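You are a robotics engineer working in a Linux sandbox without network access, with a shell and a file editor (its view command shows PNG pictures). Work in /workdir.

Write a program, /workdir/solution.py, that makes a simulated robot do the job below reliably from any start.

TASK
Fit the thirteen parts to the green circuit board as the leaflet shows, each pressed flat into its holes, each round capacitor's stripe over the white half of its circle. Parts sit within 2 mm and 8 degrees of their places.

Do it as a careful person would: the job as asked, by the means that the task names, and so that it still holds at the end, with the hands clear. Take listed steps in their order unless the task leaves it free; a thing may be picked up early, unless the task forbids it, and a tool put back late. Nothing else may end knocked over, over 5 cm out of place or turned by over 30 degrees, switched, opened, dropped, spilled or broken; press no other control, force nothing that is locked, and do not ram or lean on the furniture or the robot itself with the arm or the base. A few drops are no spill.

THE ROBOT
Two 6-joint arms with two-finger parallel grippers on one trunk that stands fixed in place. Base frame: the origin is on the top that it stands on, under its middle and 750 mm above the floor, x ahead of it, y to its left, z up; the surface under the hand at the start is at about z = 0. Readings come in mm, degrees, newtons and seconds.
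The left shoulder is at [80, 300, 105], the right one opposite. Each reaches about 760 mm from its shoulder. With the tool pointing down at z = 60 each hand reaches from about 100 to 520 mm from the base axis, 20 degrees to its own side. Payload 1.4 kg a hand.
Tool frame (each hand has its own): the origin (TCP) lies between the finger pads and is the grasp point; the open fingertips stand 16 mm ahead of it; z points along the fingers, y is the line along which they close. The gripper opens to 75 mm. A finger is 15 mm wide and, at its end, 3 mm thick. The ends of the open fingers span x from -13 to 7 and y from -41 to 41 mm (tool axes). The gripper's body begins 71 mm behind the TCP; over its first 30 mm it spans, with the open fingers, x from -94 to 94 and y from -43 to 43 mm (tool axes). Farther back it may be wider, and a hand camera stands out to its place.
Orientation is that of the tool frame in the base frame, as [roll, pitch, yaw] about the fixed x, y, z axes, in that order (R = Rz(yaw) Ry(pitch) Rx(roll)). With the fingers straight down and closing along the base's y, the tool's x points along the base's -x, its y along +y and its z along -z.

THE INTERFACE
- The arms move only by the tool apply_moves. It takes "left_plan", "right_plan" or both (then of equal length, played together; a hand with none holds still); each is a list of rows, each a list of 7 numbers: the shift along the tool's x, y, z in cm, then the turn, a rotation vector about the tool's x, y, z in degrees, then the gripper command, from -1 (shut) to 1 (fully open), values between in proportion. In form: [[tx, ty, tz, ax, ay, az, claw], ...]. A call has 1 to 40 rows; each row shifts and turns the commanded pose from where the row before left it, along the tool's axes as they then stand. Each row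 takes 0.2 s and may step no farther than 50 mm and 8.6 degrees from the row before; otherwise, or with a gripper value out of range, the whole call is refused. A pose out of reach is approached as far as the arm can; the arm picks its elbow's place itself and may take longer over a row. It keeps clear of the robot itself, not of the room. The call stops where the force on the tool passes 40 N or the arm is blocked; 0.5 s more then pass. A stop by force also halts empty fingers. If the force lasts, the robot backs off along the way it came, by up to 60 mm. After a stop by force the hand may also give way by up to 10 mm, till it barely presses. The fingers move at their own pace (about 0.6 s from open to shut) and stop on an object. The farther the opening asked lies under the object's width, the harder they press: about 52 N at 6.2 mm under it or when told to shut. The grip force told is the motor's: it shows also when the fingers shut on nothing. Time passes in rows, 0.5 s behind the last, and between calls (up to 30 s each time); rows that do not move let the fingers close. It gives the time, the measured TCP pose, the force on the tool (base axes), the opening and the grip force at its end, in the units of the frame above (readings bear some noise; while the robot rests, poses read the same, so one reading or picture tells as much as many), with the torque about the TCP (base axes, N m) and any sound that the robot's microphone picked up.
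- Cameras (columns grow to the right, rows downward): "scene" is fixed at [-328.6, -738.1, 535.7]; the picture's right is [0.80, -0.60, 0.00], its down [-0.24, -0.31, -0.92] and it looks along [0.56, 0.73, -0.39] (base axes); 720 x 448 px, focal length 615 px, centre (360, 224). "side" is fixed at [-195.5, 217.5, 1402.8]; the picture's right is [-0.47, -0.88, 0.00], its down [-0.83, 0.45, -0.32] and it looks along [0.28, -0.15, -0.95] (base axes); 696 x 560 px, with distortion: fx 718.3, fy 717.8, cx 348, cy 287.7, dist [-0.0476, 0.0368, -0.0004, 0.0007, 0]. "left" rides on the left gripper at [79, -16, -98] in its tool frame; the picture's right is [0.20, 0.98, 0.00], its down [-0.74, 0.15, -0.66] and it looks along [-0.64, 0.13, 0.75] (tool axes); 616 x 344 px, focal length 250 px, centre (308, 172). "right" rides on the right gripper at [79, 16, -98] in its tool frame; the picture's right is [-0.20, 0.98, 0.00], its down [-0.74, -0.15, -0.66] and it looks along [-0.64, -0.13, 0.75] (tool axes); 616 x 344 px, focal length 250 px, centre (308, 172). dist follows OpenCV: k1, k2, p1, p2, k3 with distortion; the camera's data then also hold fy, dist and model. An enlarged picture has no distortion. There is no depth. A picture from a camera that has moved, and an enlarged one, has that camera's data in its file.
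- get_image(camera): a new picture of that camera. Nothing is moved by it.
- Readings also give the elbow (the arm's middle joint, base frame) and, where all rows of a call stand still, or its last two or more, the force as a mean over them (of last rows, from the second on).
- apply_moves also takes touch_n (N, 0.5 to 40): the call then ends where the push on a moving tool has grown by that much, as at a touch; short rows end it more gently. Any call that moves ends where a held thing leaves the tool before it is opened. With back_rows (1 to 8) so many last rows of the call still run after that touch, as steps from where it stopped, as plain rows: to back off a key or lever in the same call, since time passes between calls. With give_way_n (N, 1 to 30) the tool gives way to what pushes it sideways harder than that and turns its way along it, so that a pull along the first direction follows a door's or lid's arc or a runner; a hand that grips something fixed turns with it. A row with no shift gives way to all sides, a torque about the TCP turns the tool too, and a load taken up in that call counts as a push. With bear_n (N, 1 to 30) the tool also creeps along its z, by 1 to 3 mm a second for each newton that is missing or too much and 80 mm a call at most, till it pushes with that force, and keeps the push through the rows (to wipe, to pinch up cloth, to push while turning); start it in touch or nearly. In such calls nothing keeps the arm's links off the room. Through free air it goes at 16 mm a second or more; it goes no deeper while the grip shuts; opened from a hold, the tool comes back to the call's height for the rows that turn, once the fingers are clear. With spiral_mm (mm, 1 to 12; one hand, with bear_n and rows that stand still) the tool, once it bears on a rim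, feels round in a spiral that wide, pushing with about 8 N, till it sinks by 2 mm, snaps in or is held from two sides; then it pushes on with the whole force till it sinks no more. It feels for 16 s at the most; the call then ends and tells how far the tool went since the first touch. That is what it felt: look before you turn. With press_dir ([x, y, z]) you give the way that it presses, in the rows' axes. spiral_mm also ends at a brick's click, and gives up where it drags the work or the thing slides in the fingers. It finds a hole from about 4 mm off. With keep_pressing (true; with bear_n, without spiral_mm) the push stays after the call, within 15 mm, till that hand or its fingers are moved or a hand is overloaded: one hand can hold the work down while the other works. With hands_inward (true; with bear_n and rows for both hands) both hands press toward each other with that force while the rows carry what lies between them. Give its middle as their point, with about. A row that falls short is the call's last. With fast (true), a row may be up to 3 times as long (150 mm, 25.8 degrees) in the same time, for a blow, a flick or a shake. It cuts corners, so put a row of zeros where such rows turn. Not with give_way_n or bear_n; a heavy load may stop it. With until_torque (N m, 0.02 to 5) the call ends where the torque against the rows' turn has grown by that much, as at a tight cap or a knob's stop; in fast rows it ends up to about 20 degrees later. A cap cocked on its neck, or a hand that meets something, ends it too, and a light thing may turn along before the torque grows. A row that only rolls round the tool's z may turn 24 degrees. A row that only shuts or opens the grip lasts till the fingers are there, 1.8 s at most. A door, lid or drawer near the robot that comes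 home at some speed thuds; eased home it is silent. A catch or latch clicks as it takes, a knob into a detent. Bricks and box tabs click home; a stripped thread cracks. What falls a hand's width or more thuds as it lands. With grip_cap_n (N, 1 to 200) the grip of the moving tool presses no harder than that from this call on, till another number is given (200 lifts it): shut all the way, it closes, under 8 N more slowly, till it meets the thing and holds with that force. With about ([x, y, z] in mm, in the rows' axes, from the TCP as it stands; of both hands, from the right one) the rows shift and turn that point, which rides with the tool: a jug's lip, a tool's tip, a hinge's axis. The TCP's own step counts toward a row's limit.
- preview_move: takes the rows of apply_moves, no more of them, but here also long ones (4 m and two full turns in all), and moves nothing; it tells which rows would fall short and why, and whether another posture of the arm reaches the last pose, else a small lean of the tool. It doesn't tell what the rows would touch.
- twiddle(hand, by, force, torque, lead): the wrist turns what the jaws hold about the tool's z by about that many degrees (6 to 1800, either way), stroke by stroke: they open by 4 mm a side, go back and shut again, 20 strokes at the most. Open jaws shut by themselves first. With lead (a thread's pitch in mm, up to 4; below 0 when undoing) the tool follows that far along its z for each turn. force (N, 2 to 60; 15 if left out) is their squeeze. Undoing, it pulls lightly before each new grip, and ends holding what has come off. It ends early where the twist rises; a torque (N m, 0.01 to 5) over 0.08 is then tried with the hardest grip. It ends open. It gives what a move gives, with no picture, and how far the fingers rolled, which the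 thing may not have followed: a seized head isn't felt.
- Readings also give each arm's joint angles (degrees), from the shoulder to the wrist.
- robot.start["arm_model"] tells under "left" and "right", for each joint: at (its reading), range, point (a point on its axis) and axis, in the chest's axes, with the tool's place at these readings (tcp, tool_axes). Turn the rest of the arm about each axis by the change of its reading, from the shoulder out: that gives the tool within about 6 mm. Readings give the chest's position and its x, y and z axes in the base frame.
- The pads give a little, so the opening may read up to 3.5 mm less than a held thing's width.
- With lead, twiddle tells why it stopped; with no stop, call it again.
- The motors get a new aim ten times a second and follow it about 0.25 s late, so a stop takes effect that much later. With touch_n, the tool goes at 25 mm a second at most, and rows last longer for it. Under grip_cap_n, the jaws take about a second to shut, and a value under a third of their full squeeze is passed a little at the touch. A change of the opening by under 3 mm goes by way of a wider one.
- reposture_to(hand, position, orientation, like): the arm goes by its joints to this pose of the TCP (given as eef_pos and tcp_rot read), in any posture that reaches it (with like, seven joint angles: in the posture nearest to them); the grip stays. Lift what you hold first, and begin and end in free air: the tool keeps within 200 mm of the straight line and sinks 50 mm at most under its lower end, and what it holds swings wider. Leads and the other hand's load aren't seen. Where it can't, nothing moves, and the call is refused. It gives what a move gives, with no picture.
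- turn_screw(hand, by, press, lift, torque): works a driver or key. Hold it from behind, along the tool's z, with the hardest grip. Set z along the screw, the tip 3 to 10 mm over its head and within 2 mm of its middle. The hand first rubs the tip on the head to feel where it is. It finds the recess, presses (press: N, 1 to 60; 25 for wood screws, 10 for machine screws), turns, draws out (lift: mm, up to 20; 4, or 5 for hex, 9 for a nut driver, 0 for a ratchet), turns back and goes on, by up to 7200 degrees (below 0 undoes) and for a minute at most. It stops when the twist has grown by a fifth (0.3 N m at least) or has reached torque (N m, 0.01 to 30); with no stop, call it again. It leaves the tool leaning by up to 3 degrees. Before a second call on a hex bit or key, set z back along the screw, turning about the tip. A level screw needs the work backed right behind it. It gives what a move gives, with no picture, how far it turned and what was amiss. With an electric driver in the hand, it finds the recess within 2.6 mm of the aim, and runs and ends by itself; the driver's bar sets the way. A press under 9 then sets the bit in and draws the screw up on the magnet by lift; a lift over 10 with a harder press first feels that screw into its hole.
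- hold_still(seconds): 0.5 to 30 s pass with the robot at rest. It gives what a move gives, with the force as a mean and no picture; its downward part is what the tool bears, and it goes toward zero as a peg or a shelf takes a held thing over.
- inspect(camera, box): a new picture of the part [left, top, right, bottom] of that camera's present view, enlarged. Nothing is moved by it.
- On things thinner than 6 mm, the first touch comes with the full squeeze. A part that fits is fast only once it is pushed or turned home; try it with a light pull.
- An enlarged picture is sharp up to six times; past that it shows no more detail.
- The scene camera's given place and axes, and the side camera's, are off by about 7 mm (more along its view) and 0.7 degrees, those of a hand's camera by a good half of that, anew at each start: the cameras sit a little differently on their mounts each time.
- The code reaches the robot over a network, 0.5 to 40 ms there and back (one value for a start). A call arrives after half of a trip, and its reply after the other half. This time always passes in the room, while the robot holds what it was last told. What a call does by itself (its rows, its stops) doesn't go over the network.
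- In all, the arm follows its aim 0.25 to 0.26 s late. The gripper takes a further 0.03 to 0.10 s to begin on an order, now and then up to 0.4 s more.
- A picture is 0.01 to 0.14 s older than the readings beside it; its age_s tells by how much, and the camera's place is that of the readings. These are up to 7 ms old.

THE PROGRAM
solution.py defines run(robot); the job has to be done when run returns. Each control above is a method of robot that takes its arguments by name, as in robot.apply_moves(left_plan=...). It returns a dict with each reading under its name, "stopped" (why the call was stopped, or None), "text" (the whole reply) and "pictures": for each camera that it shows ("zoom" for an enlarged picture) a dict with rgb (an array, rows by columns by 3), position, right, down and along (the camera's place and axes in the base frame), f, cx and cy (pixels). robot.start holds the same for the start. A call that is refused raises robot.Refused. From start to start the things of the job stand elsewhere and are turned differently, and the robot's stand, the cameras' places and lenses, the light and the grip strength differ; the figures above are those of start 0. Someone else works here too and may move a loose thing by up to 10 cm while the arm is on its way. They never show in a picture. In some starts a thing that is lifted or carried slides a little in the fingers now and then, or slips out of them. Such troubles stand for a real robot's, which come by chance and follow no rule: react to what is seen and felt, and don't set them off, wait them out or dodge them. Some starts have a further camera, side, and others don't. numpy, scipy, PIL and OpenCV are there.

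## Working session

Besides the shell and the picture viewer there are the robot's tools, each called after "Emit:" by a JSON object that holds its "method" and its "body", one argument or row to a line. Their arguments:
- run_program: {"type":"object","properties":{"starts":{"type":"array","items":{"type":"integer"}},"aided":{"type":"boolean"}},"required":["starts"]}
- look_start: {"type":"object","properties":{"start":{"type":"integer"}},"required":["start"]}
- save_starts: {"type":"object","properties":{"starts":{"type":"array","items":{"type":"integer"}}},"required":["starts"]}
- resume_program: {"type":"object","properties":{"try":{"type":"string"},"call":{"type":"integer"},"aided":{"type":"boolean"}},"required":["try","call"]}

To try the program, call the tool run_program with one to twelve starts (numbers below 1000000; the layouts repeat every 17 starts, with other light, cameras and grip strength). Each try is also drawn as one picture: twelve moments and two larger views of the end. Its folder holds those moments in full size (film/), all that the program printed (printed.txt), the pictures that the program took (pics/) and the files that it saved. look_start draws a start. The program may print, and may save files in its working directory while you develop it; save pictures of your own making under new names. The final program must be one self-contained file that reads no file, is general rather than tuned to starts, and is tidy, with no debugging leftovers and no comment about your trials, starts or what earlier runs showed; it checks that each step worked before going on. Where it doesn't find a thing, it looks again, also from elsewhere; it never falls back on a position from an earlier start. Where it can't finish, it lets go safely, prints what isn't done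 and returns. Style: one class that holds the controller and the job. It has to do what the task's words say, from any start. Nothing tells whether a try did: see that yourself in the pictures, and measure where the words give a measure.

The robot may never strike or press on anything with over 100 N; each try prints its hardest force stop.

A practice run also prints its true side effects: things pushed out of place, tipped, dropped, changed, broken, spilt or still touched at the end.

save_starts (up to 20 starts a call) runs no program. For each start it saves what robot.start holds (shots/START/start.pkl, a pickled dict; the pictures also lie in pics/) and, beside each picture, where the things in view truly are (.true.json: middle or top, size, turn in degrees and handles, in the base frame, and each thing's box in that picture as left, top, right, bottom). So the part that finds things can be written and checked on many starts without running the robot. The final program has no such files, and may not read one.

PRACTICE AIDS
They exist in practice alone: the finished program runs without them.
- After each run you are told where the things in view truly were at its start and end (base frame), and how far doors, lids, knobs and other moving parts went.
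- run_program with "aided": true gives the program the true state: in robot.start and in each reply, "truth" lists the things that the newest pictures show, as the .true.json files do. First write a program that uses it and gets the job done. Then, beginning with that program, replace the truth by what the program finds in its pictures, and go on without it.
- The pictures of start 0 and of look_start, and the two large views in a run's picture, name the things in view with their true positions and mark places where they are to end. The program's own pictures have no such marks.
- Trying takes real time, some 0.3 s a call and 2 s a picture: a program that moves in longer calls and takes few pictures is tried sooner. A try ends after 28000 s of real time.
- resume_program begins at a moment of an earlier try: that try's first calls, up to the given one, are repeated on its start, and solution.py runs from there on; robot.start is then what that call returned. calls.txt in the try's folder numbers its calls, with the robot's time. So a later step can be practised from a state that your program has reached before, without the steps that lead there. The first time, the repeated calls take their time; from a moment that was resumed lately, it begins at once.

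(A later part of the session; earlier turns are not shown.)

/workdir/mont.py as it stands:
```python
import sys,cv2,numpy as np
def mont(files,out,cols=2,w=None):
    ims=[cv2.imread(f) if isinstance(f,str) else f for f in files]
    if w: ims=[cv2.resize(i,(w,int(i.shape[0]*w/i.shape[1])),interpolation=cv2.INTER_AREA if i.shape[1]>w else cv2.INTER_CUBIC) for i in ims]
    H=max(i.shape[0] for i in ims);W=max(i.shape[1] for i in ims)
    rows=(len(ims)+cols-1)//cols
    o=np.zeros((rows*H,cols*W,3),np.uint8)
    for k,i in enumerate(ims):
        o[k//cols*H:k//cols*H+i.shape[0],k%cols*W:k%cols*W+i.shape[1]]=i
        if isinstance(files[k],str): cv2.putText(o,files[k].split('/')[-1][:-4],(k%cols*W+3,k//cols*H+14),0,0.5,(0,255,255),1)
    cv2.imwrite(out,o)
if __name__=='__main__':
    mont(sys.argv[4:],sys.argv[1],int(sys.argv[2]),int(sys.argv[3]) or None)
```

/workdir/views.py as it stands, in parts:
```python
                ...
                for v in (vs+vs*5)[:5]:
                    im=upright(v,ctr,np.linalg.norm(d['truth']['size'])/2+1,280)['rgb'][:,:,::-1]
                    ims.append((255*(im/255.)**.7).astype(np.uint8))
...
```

View /workdir/tmp/a.png

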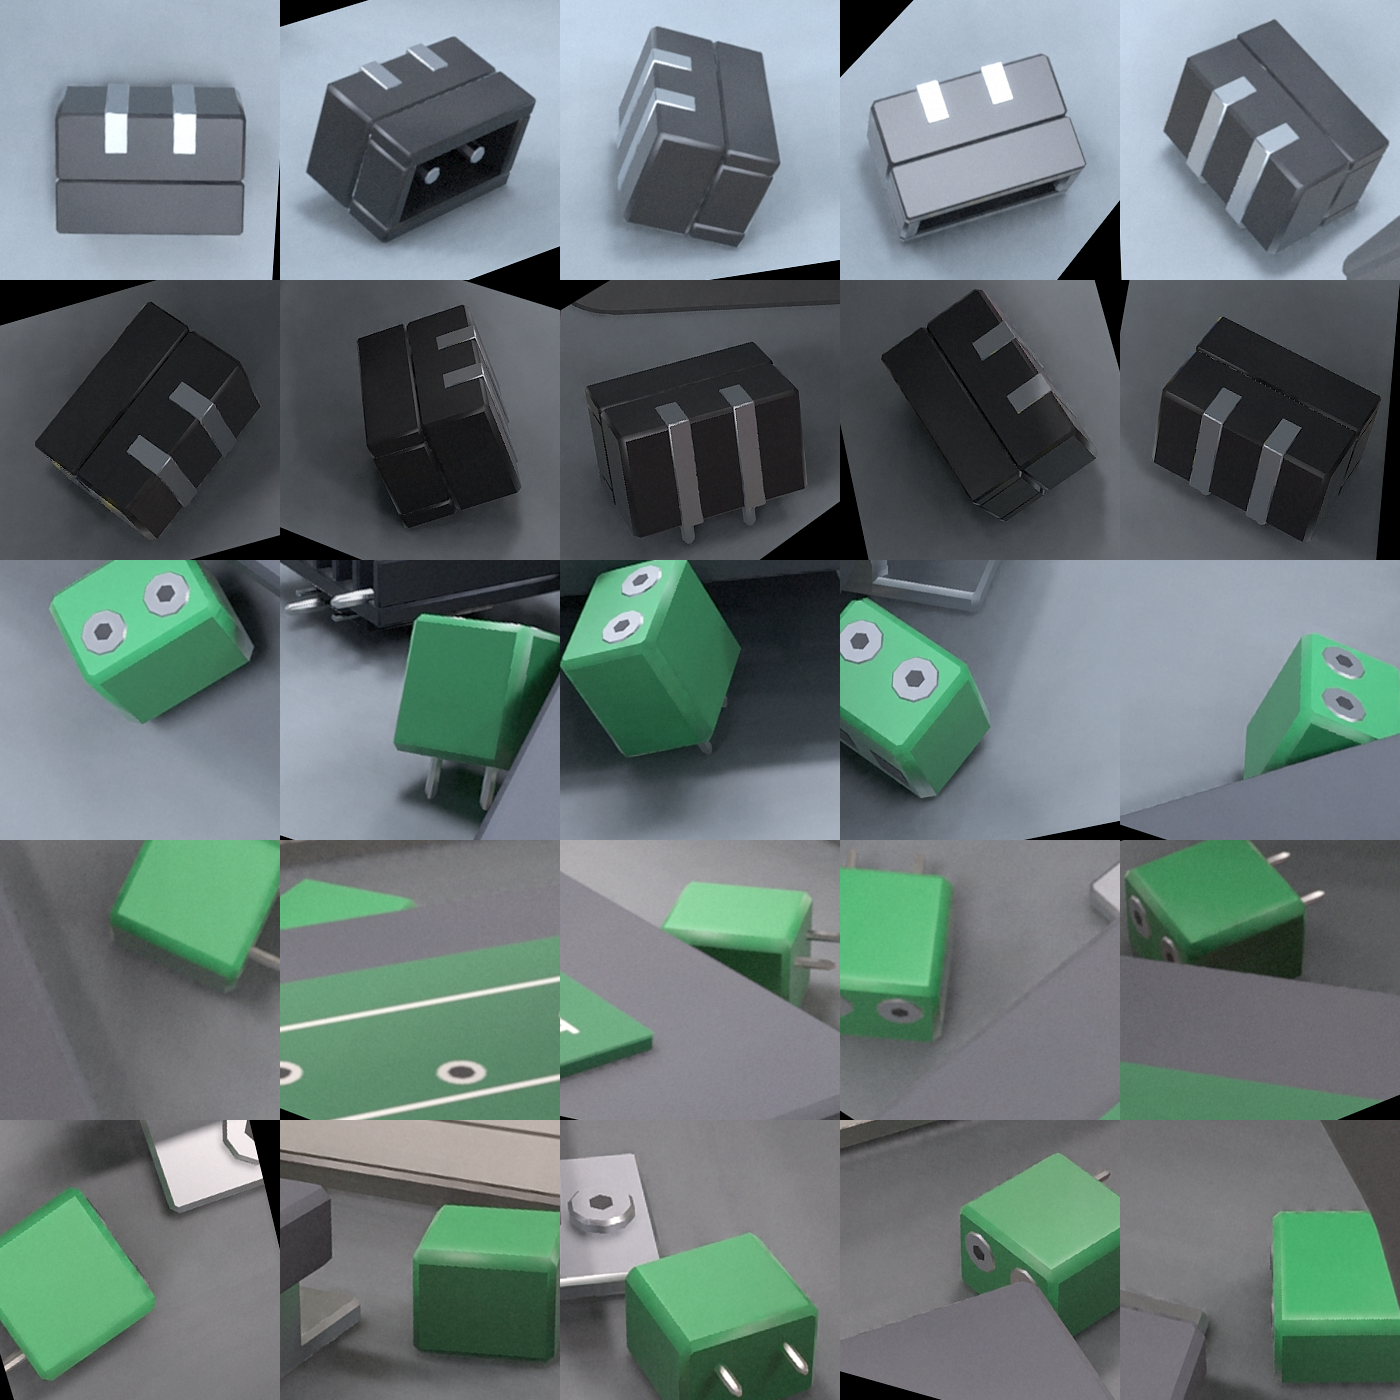

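```bash
cd /workdir; sed -i "s/np.linalg.norm(d\['truth'\]\['size'\])\/2+1/np.linalg.norm(d['truth']['size'])\/2+3/" views.py; python3 views.py silver:0 silver:1 silver:2 black:0 black:2; cp tmp/a.png tmp/b.png; python3 views.py film:0 varistor:1 coil:0 small:1 large:2
```

```text
(no output)
```

View /workdir/tmp/b.png

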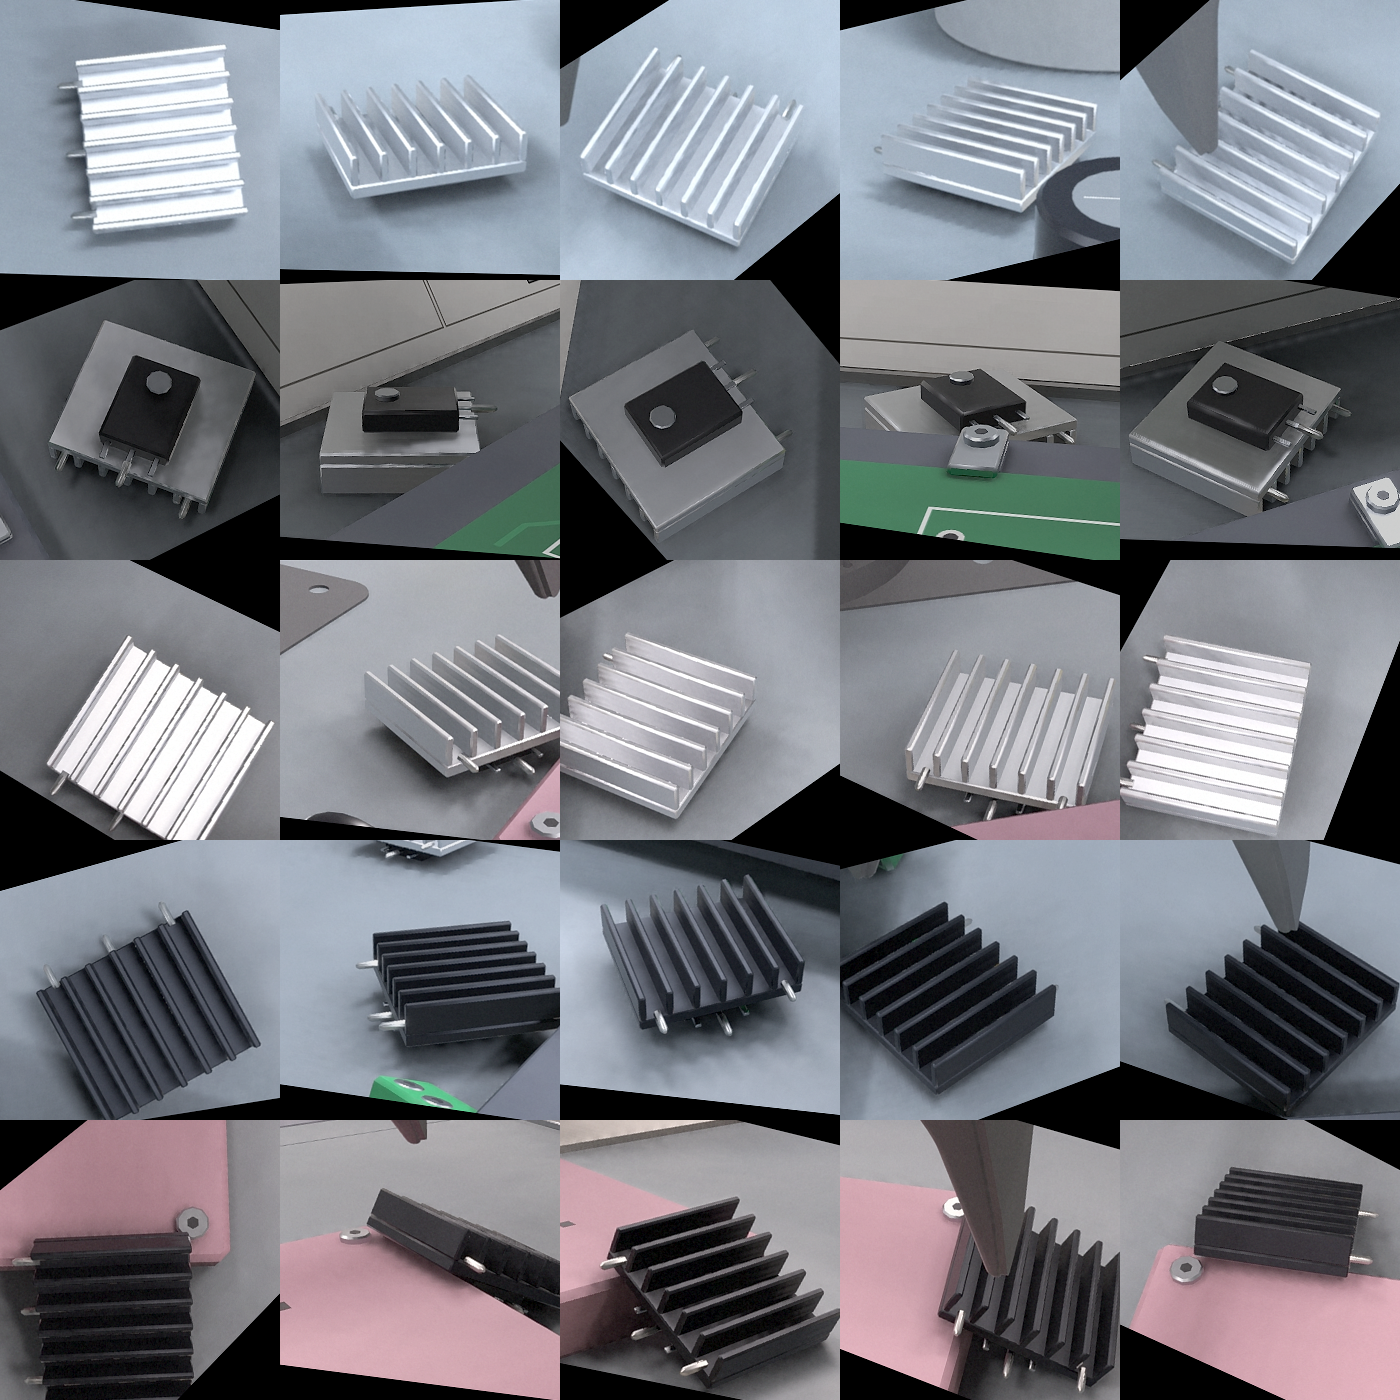

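View /workdir/tmp/a.png

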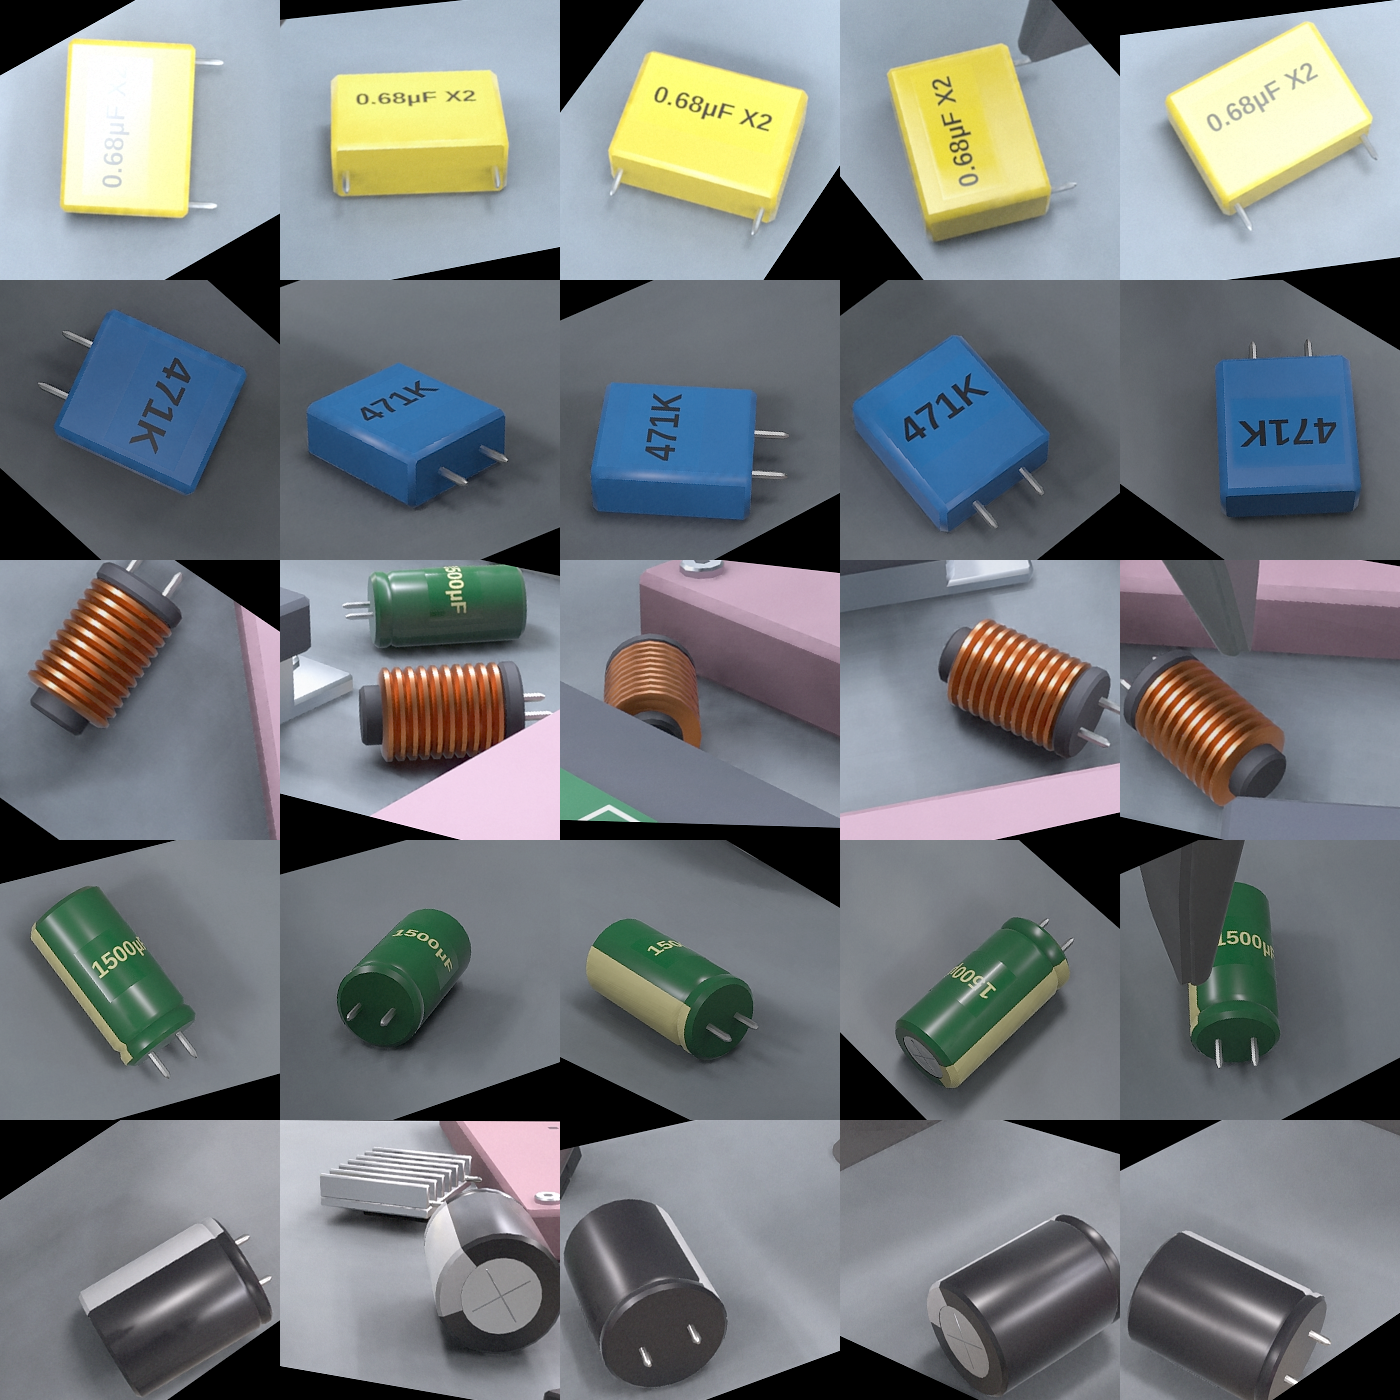

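```bash
cd /workdir; python3 views.py choke:0 choke:1 trafo:1 trafo:2
```

```text
(no output)
```

View /workdir/tmp/a.png

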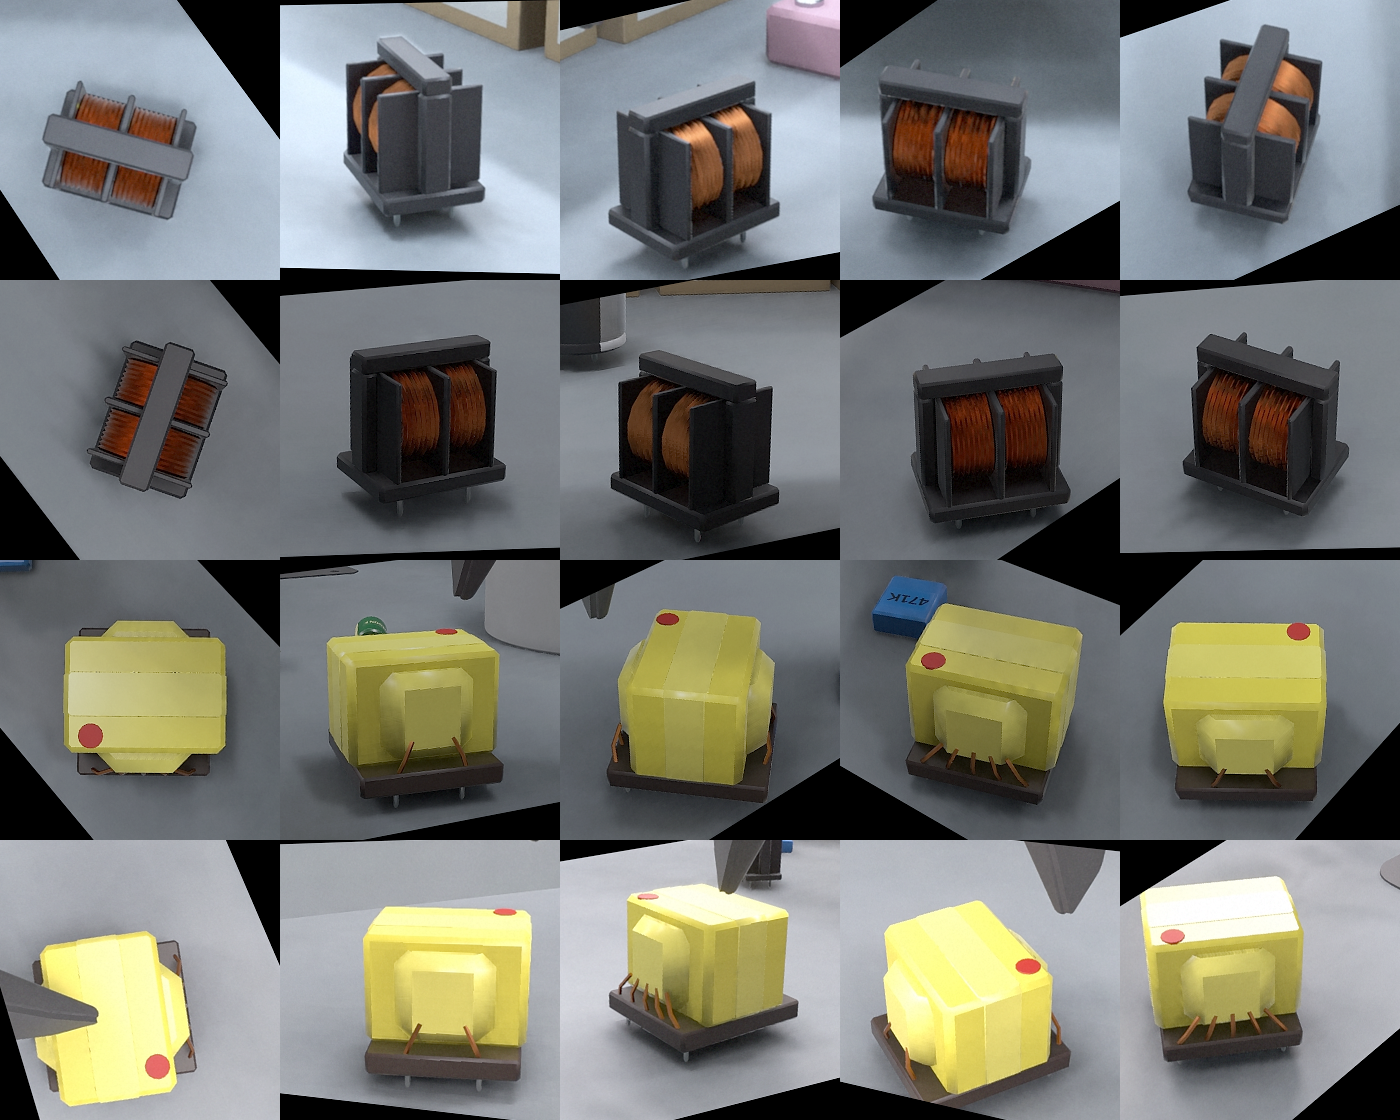

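```bash
cd /workdir && ls -la && cat src/a_geom.py
```

```text
total 92
drwxr-xr-x  9 agent agent 4096 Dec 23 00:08 .
drwxr-xr-x 22 root  root  4096 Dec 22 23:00 ..
drwxr-xr-x  2 agent agent 4096 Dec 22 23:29 __pycache__
-rw-r--r--  1 agent agent 1810 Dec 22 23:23 ba0.py
-rw-r--r--  1 agent agent 5388 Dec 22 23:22 brd0.py
-rw-r--r--  1 agent agent 1722 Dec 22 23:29 devcal.py
-rw-r--r--  1 agent agent 1325 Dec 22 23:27 hyst.py
-rw-r--r--  1 agent agent 1504 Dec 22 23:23 kfit.py
-rw-r--r--  1 agent agent 1819 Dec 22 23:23 kfit2.py
-rw-r--r--  1 agent agent 1915 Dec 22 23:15 kin.py
-rw-r--r--  1 agent agent  769 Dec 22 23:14 mont.py
drwxr-xr-x  2 agent agent 4096 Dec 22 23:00 pics
-rw-r--r--  1 agent agent 3936 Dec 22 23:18 rig.py
drwxr-xr-x 14 agent agent 4096 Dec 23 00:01 runs
drwxr-xr-x 17 agent agent 4096 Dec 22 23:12 shots
-rw-r--r--  1 agent agent 3015 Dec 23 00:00 solution.py
drwxr-xr-x  2 agent agent 4096 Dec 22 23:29 src
drwxr-xr-x  3 agent agent 4096 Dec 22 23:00 start0
drwxr-xr-x  2 agent agent 4096 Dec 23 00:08 tmp
-rw-r--r--  1 agent agent 1818 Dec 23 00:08 views.py
-rw-r--r--  1 agent agent  737 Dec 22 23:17 vis0.py
import time
from types import SimpleNamespace as Record

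import cv2
import numpy as np
from scipy.spatial import ConvexHull
from scipy.spatial.transform import Rotation

# Units: millimetres and degrees. A pose is a 4 x 4 matrix; most helpers take stacks of them.
HANDS = ("left", "right")
SIDE = {"left": 1.0, "right": -1.0}
OTHER = {"left": "right", "right": "left"}
UP = np.array([0.0, 0.0, 1.0])


# ---------------------------------------------------------------- poses

def unit(v):
    v = np.asarray(v, float)
    return v / np.maximum(np.linalg.norm(v, axis=-1, keepdims=True), 1e-12)


def rot(vec):
    """Rotation matrices of rotation vectors."""
    vec = np.radians(np.asarray(vec, float))
    if vec.ndim == 1:
        return cv2.Rodrigues(vec)[0]
    return Rotation.from_rotvec(vec.reshape(-1, 3)).as_matrix().reshape(vec.shape + (3,))


def rotvec(R):
    """Rotation vectors of rotation matrices or poses."""
    R = np.asarray(R)[..., :3, :3]
    return Rotation.from_matrix(R.reshape(-1, 3, 3)).as_rotvec(degrees=True).reshape(R.shape[:-1])


def pose(R=None, p=(0, 0, 0)):
    R = np.eye(3) if R is None else np.asarray(R, float)
    p = np.asarray(p, float)
    T = np.zeros(np.broadcast_shapes(R.shape[:-2], p.shape[:-1]) + (4, 4))
    T[..., :3, :3], T[..., :3, 3], T[..., 3, 3] = R, p, 1.0
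    return T


def shift(*p):
    return pose(None, np.ravel(p))


def turn(*vec):
    return pose(rot(np.ravel(vec)))


def twist(x):
    """Pose of six numbers: a shift and a rotation vector."""
    x = np.asarray(x, float)
    return pose(rot(x[..., 3:]), x[..., :3])


def untwist(T):
    return np.concatenate([T[..., :3, 3], rotvec(T)], -1)


def inv(T):
    R = np.swapaxes(T[..., :3, :3], -1, -2)
    return pose(R, -(R @ T[..., :3, 3:])[..., 0])


def carry(T, points):
    """Points (n x 3) taken through a pose or a stack of poses."""
    return np.asarray(points, float) @ np.swapaxes(T[..., :3, :3], -1, -2) + T[..., None, :3, 3]


def angle_between(A, B):
    trace = np.einsum("...ij,...ij->...", A[..., :3, :3], B[..., :3, :3])
    return np.degrees(np.arccos(np.clip((trace - 1) / 2, -1, 1)))


def distance(A, B):
    return np.linalg.norm(A[..., :3, 3] - B[..., :3, 3], axis=-1)


def blend(A, B, t):
    """Poses on the straight way from A to B at the fractions t."""
    t = np.asarray(t, float)[:, None]
    return pose(A[:3, :3] @ rot(t * rotvec(inv(A) @ B)), A[:3, 3] + t * (B[:3, 3] - A[:3, 3]))


def wrap(degrees):
    return (degrees + 180.0) % 360.0 - 180.0


# ---------------------------------------------------------------- the arms

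BASE_X, BASE_Y, SHOULDER_X, SHOULDER_Z = 60.0, 300.0, 20.0, 105.0
UPPER_ARM, FOREARM, WRIST = 264.0, (245.0, 60.0), 74.0
WRIST_TO_TCP = np.array([44.0, 0.0, 166.3])
JOINT_LOW = np.array([-148.0, -88.0, 2.0, -88.0, 2.0, -118.0])
JOINT_HIGH = np.array([173.0, 118.0, 175.0, 88.0, 178.0, 118.0])
JOINT_COLUMNS = [0, 1, 3, 4, 5, 6]
TOOL_AXES = np.array([[0.0, 0.0, 1.0], [0.0, 1.0, 0.0], [-1.0, 0.0, 0.0]])
TOOL_DOWN = np.diag([-1.0, 1.0, -1.0])


def axis_rot(axis, degrees):
    a = np.radians(degrees)
    c, s = np.cos(a), np.sin(a)
    i, j = (axis + 1) % 3, (axis + 2) % 3
    R = np.zeros(np.shape(a) + (3, 3))
    R[..., axis, axis], R[..., i, i], R[..., j, j], R[..., j, i], R[..., i, j] = 1.0, c, c, s, -s
    return R


def chain(hand, q):
    """Tool pose, a point on each joint's axis, and the axes, at the joint angles q."""
    q = np.asarray(q, float)
    s = SIDE[hand]
    R0 = axis_rot(2, -s * q[..., 0])
    R1 = R0 @ axis_rot(1, q[..., 1])
    R2 = R0 @ axis_rot(1, q[..., 1] + q[..., 2] - 90)
    R3 = R0 @ axis_rot(1, q[..., 1] + q[..., 2] + q[..., 3] - 90)
    R4 = R3 @ axis_rot(2, s * (q[..., 4] - 90))
    R5 = R4 @ axis_rot(0, -s * q[..., 5]) @ TOOL_AXES
    base = np.broadcast_to([BASE_X, s * BASE_Y, SHOULDER_Z], R0.shape[:-1])
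    shoulder = base + SHOULDER_X * R0[..., 0]
    elbow = shoulder + UPPER_ARM * R1[..., 2]
    pitch = elbow + FOREARM[0] * R2[..., 0] + FOREARM[1] * R2[..., 2]
    wrist = pitch + WRIST * R3[..., 0]
    points = np.stack([base, shoulder, elbow, pitch, wrist, wrist], -2)
    axes = np.stack([-s * R0[..., 2], R0[..., 1], R0[..., 1], R0[..., 1], s * R3[..., 2], -s * R4[..., 0]], -2)
    return pose(R5, wrist + R5 @ WRIST_TO_TCP), points, axes


def forward(hand, q):
    return chain(hand, q)[0]


def inverse(hand, T):
    """Joint angles of tool poses, and how far these lie inside the joints' ranges (below 0: outside)."""
    s = SIDE[hand]
    R = T[..., :3, :3]
    wrist = T[..., :3, 3] - R @ WRIST_TO_TCP - [BASE_X, s * BASE_Y, SHOULDER_Z]
    yaw = np.degrees(np.arctan2(wrist[..., 1], wrist[..., 0]))
    local = axis_rot(2, -yaw) @ R @ TOOL_AXES.T
    swing = np.degrees(np.arcsin(np.clip(local[..., 1, 0], -1, 1)))
    pitch = 70 + wrap(np.degrees(np.arctan2(-local[..., 2, 0], local[..., 0, 0])) - 70)
    roll = np.degrees(np.arctan2(-local[..., 1, 2], local[..., 1, 1]))
    out = np.hypot(wrist[..., 0], wrist[..., 1]) - SHOULDER_X - WRIST * np.cos(np.radians(pitch))
    rise = wrist[..., 2] + WRIST * np.sin(np.radians(pitch))
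    fore = np.hypot(*FOREARM)
    cosine = (out ** 2 + rise ** 2 - UPPER_ARM ** 2 - fore ** 2) / (2 * UPPER_ARM * fore)
    bend = np.arccos(np.clip(cosine, -1, 1))
    lean = np.degrees(np.arctan2(out, rise) - np.arctan2(fore * np.sin(bend), UPPER_ARM + fore * np.cos(bend)))
    elbow = np.degrees(bend + np.arctan2(FOREARM[1], FOREARM[0]))
    q = np.stack([-s * yaw, lean, elbow, pitch + 90 - lean - elbow, 90 + s * swing, -s * roll], -1)
    room = np.minimum(q - JOINT_LOW, JOINT_HIGH - q).min(-1)
    return q, np.minimum(room, np.where(np.abs(cosine) < 1, np.degrees(bend) - 12, -1e3 * np.abs(cosine)))


def gravity_torque(hand, q):
    """Rough torque (N m) of the arm's own weight about each joint."""
    T, points, axes = chain(hand, q)
    grip = carry(T, [[-40, 0, -85]])[..., 0, :]
    centres = [(points[..., k, :] + points[..., k + 1, :]) / 2 for k in (1, 2, 3)] + [points[..., 5, :], grip]
    torque = np.zeros(np.shape(q))
    for last, (mass, centre) in enumerate(zip((1.2, 0.9, 0.45, 0.4, 0.6), centres), 2):
        lever = np.cross(centre[..., None, :] - points, -UP)
        torque[..., :last] += 9.81e-3 * mass * (lever * axes).sum(-1)[..., :last]
    return torque


def camera_mount(hand):
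    """The hand camera's designed pose in the tool frame."""
    s = SIDE[hand]
    right = unit([0.2030 * s, 0.9792, 0.0])
    along = unit([-0.6429, 0.1333 * s, 0.7543])
    along = unit(along - right * (along @ right))
    return pose(np.stack([right, np.cross(along, right), along], 1), [79.0, -16.0 * s, -98.0])
```

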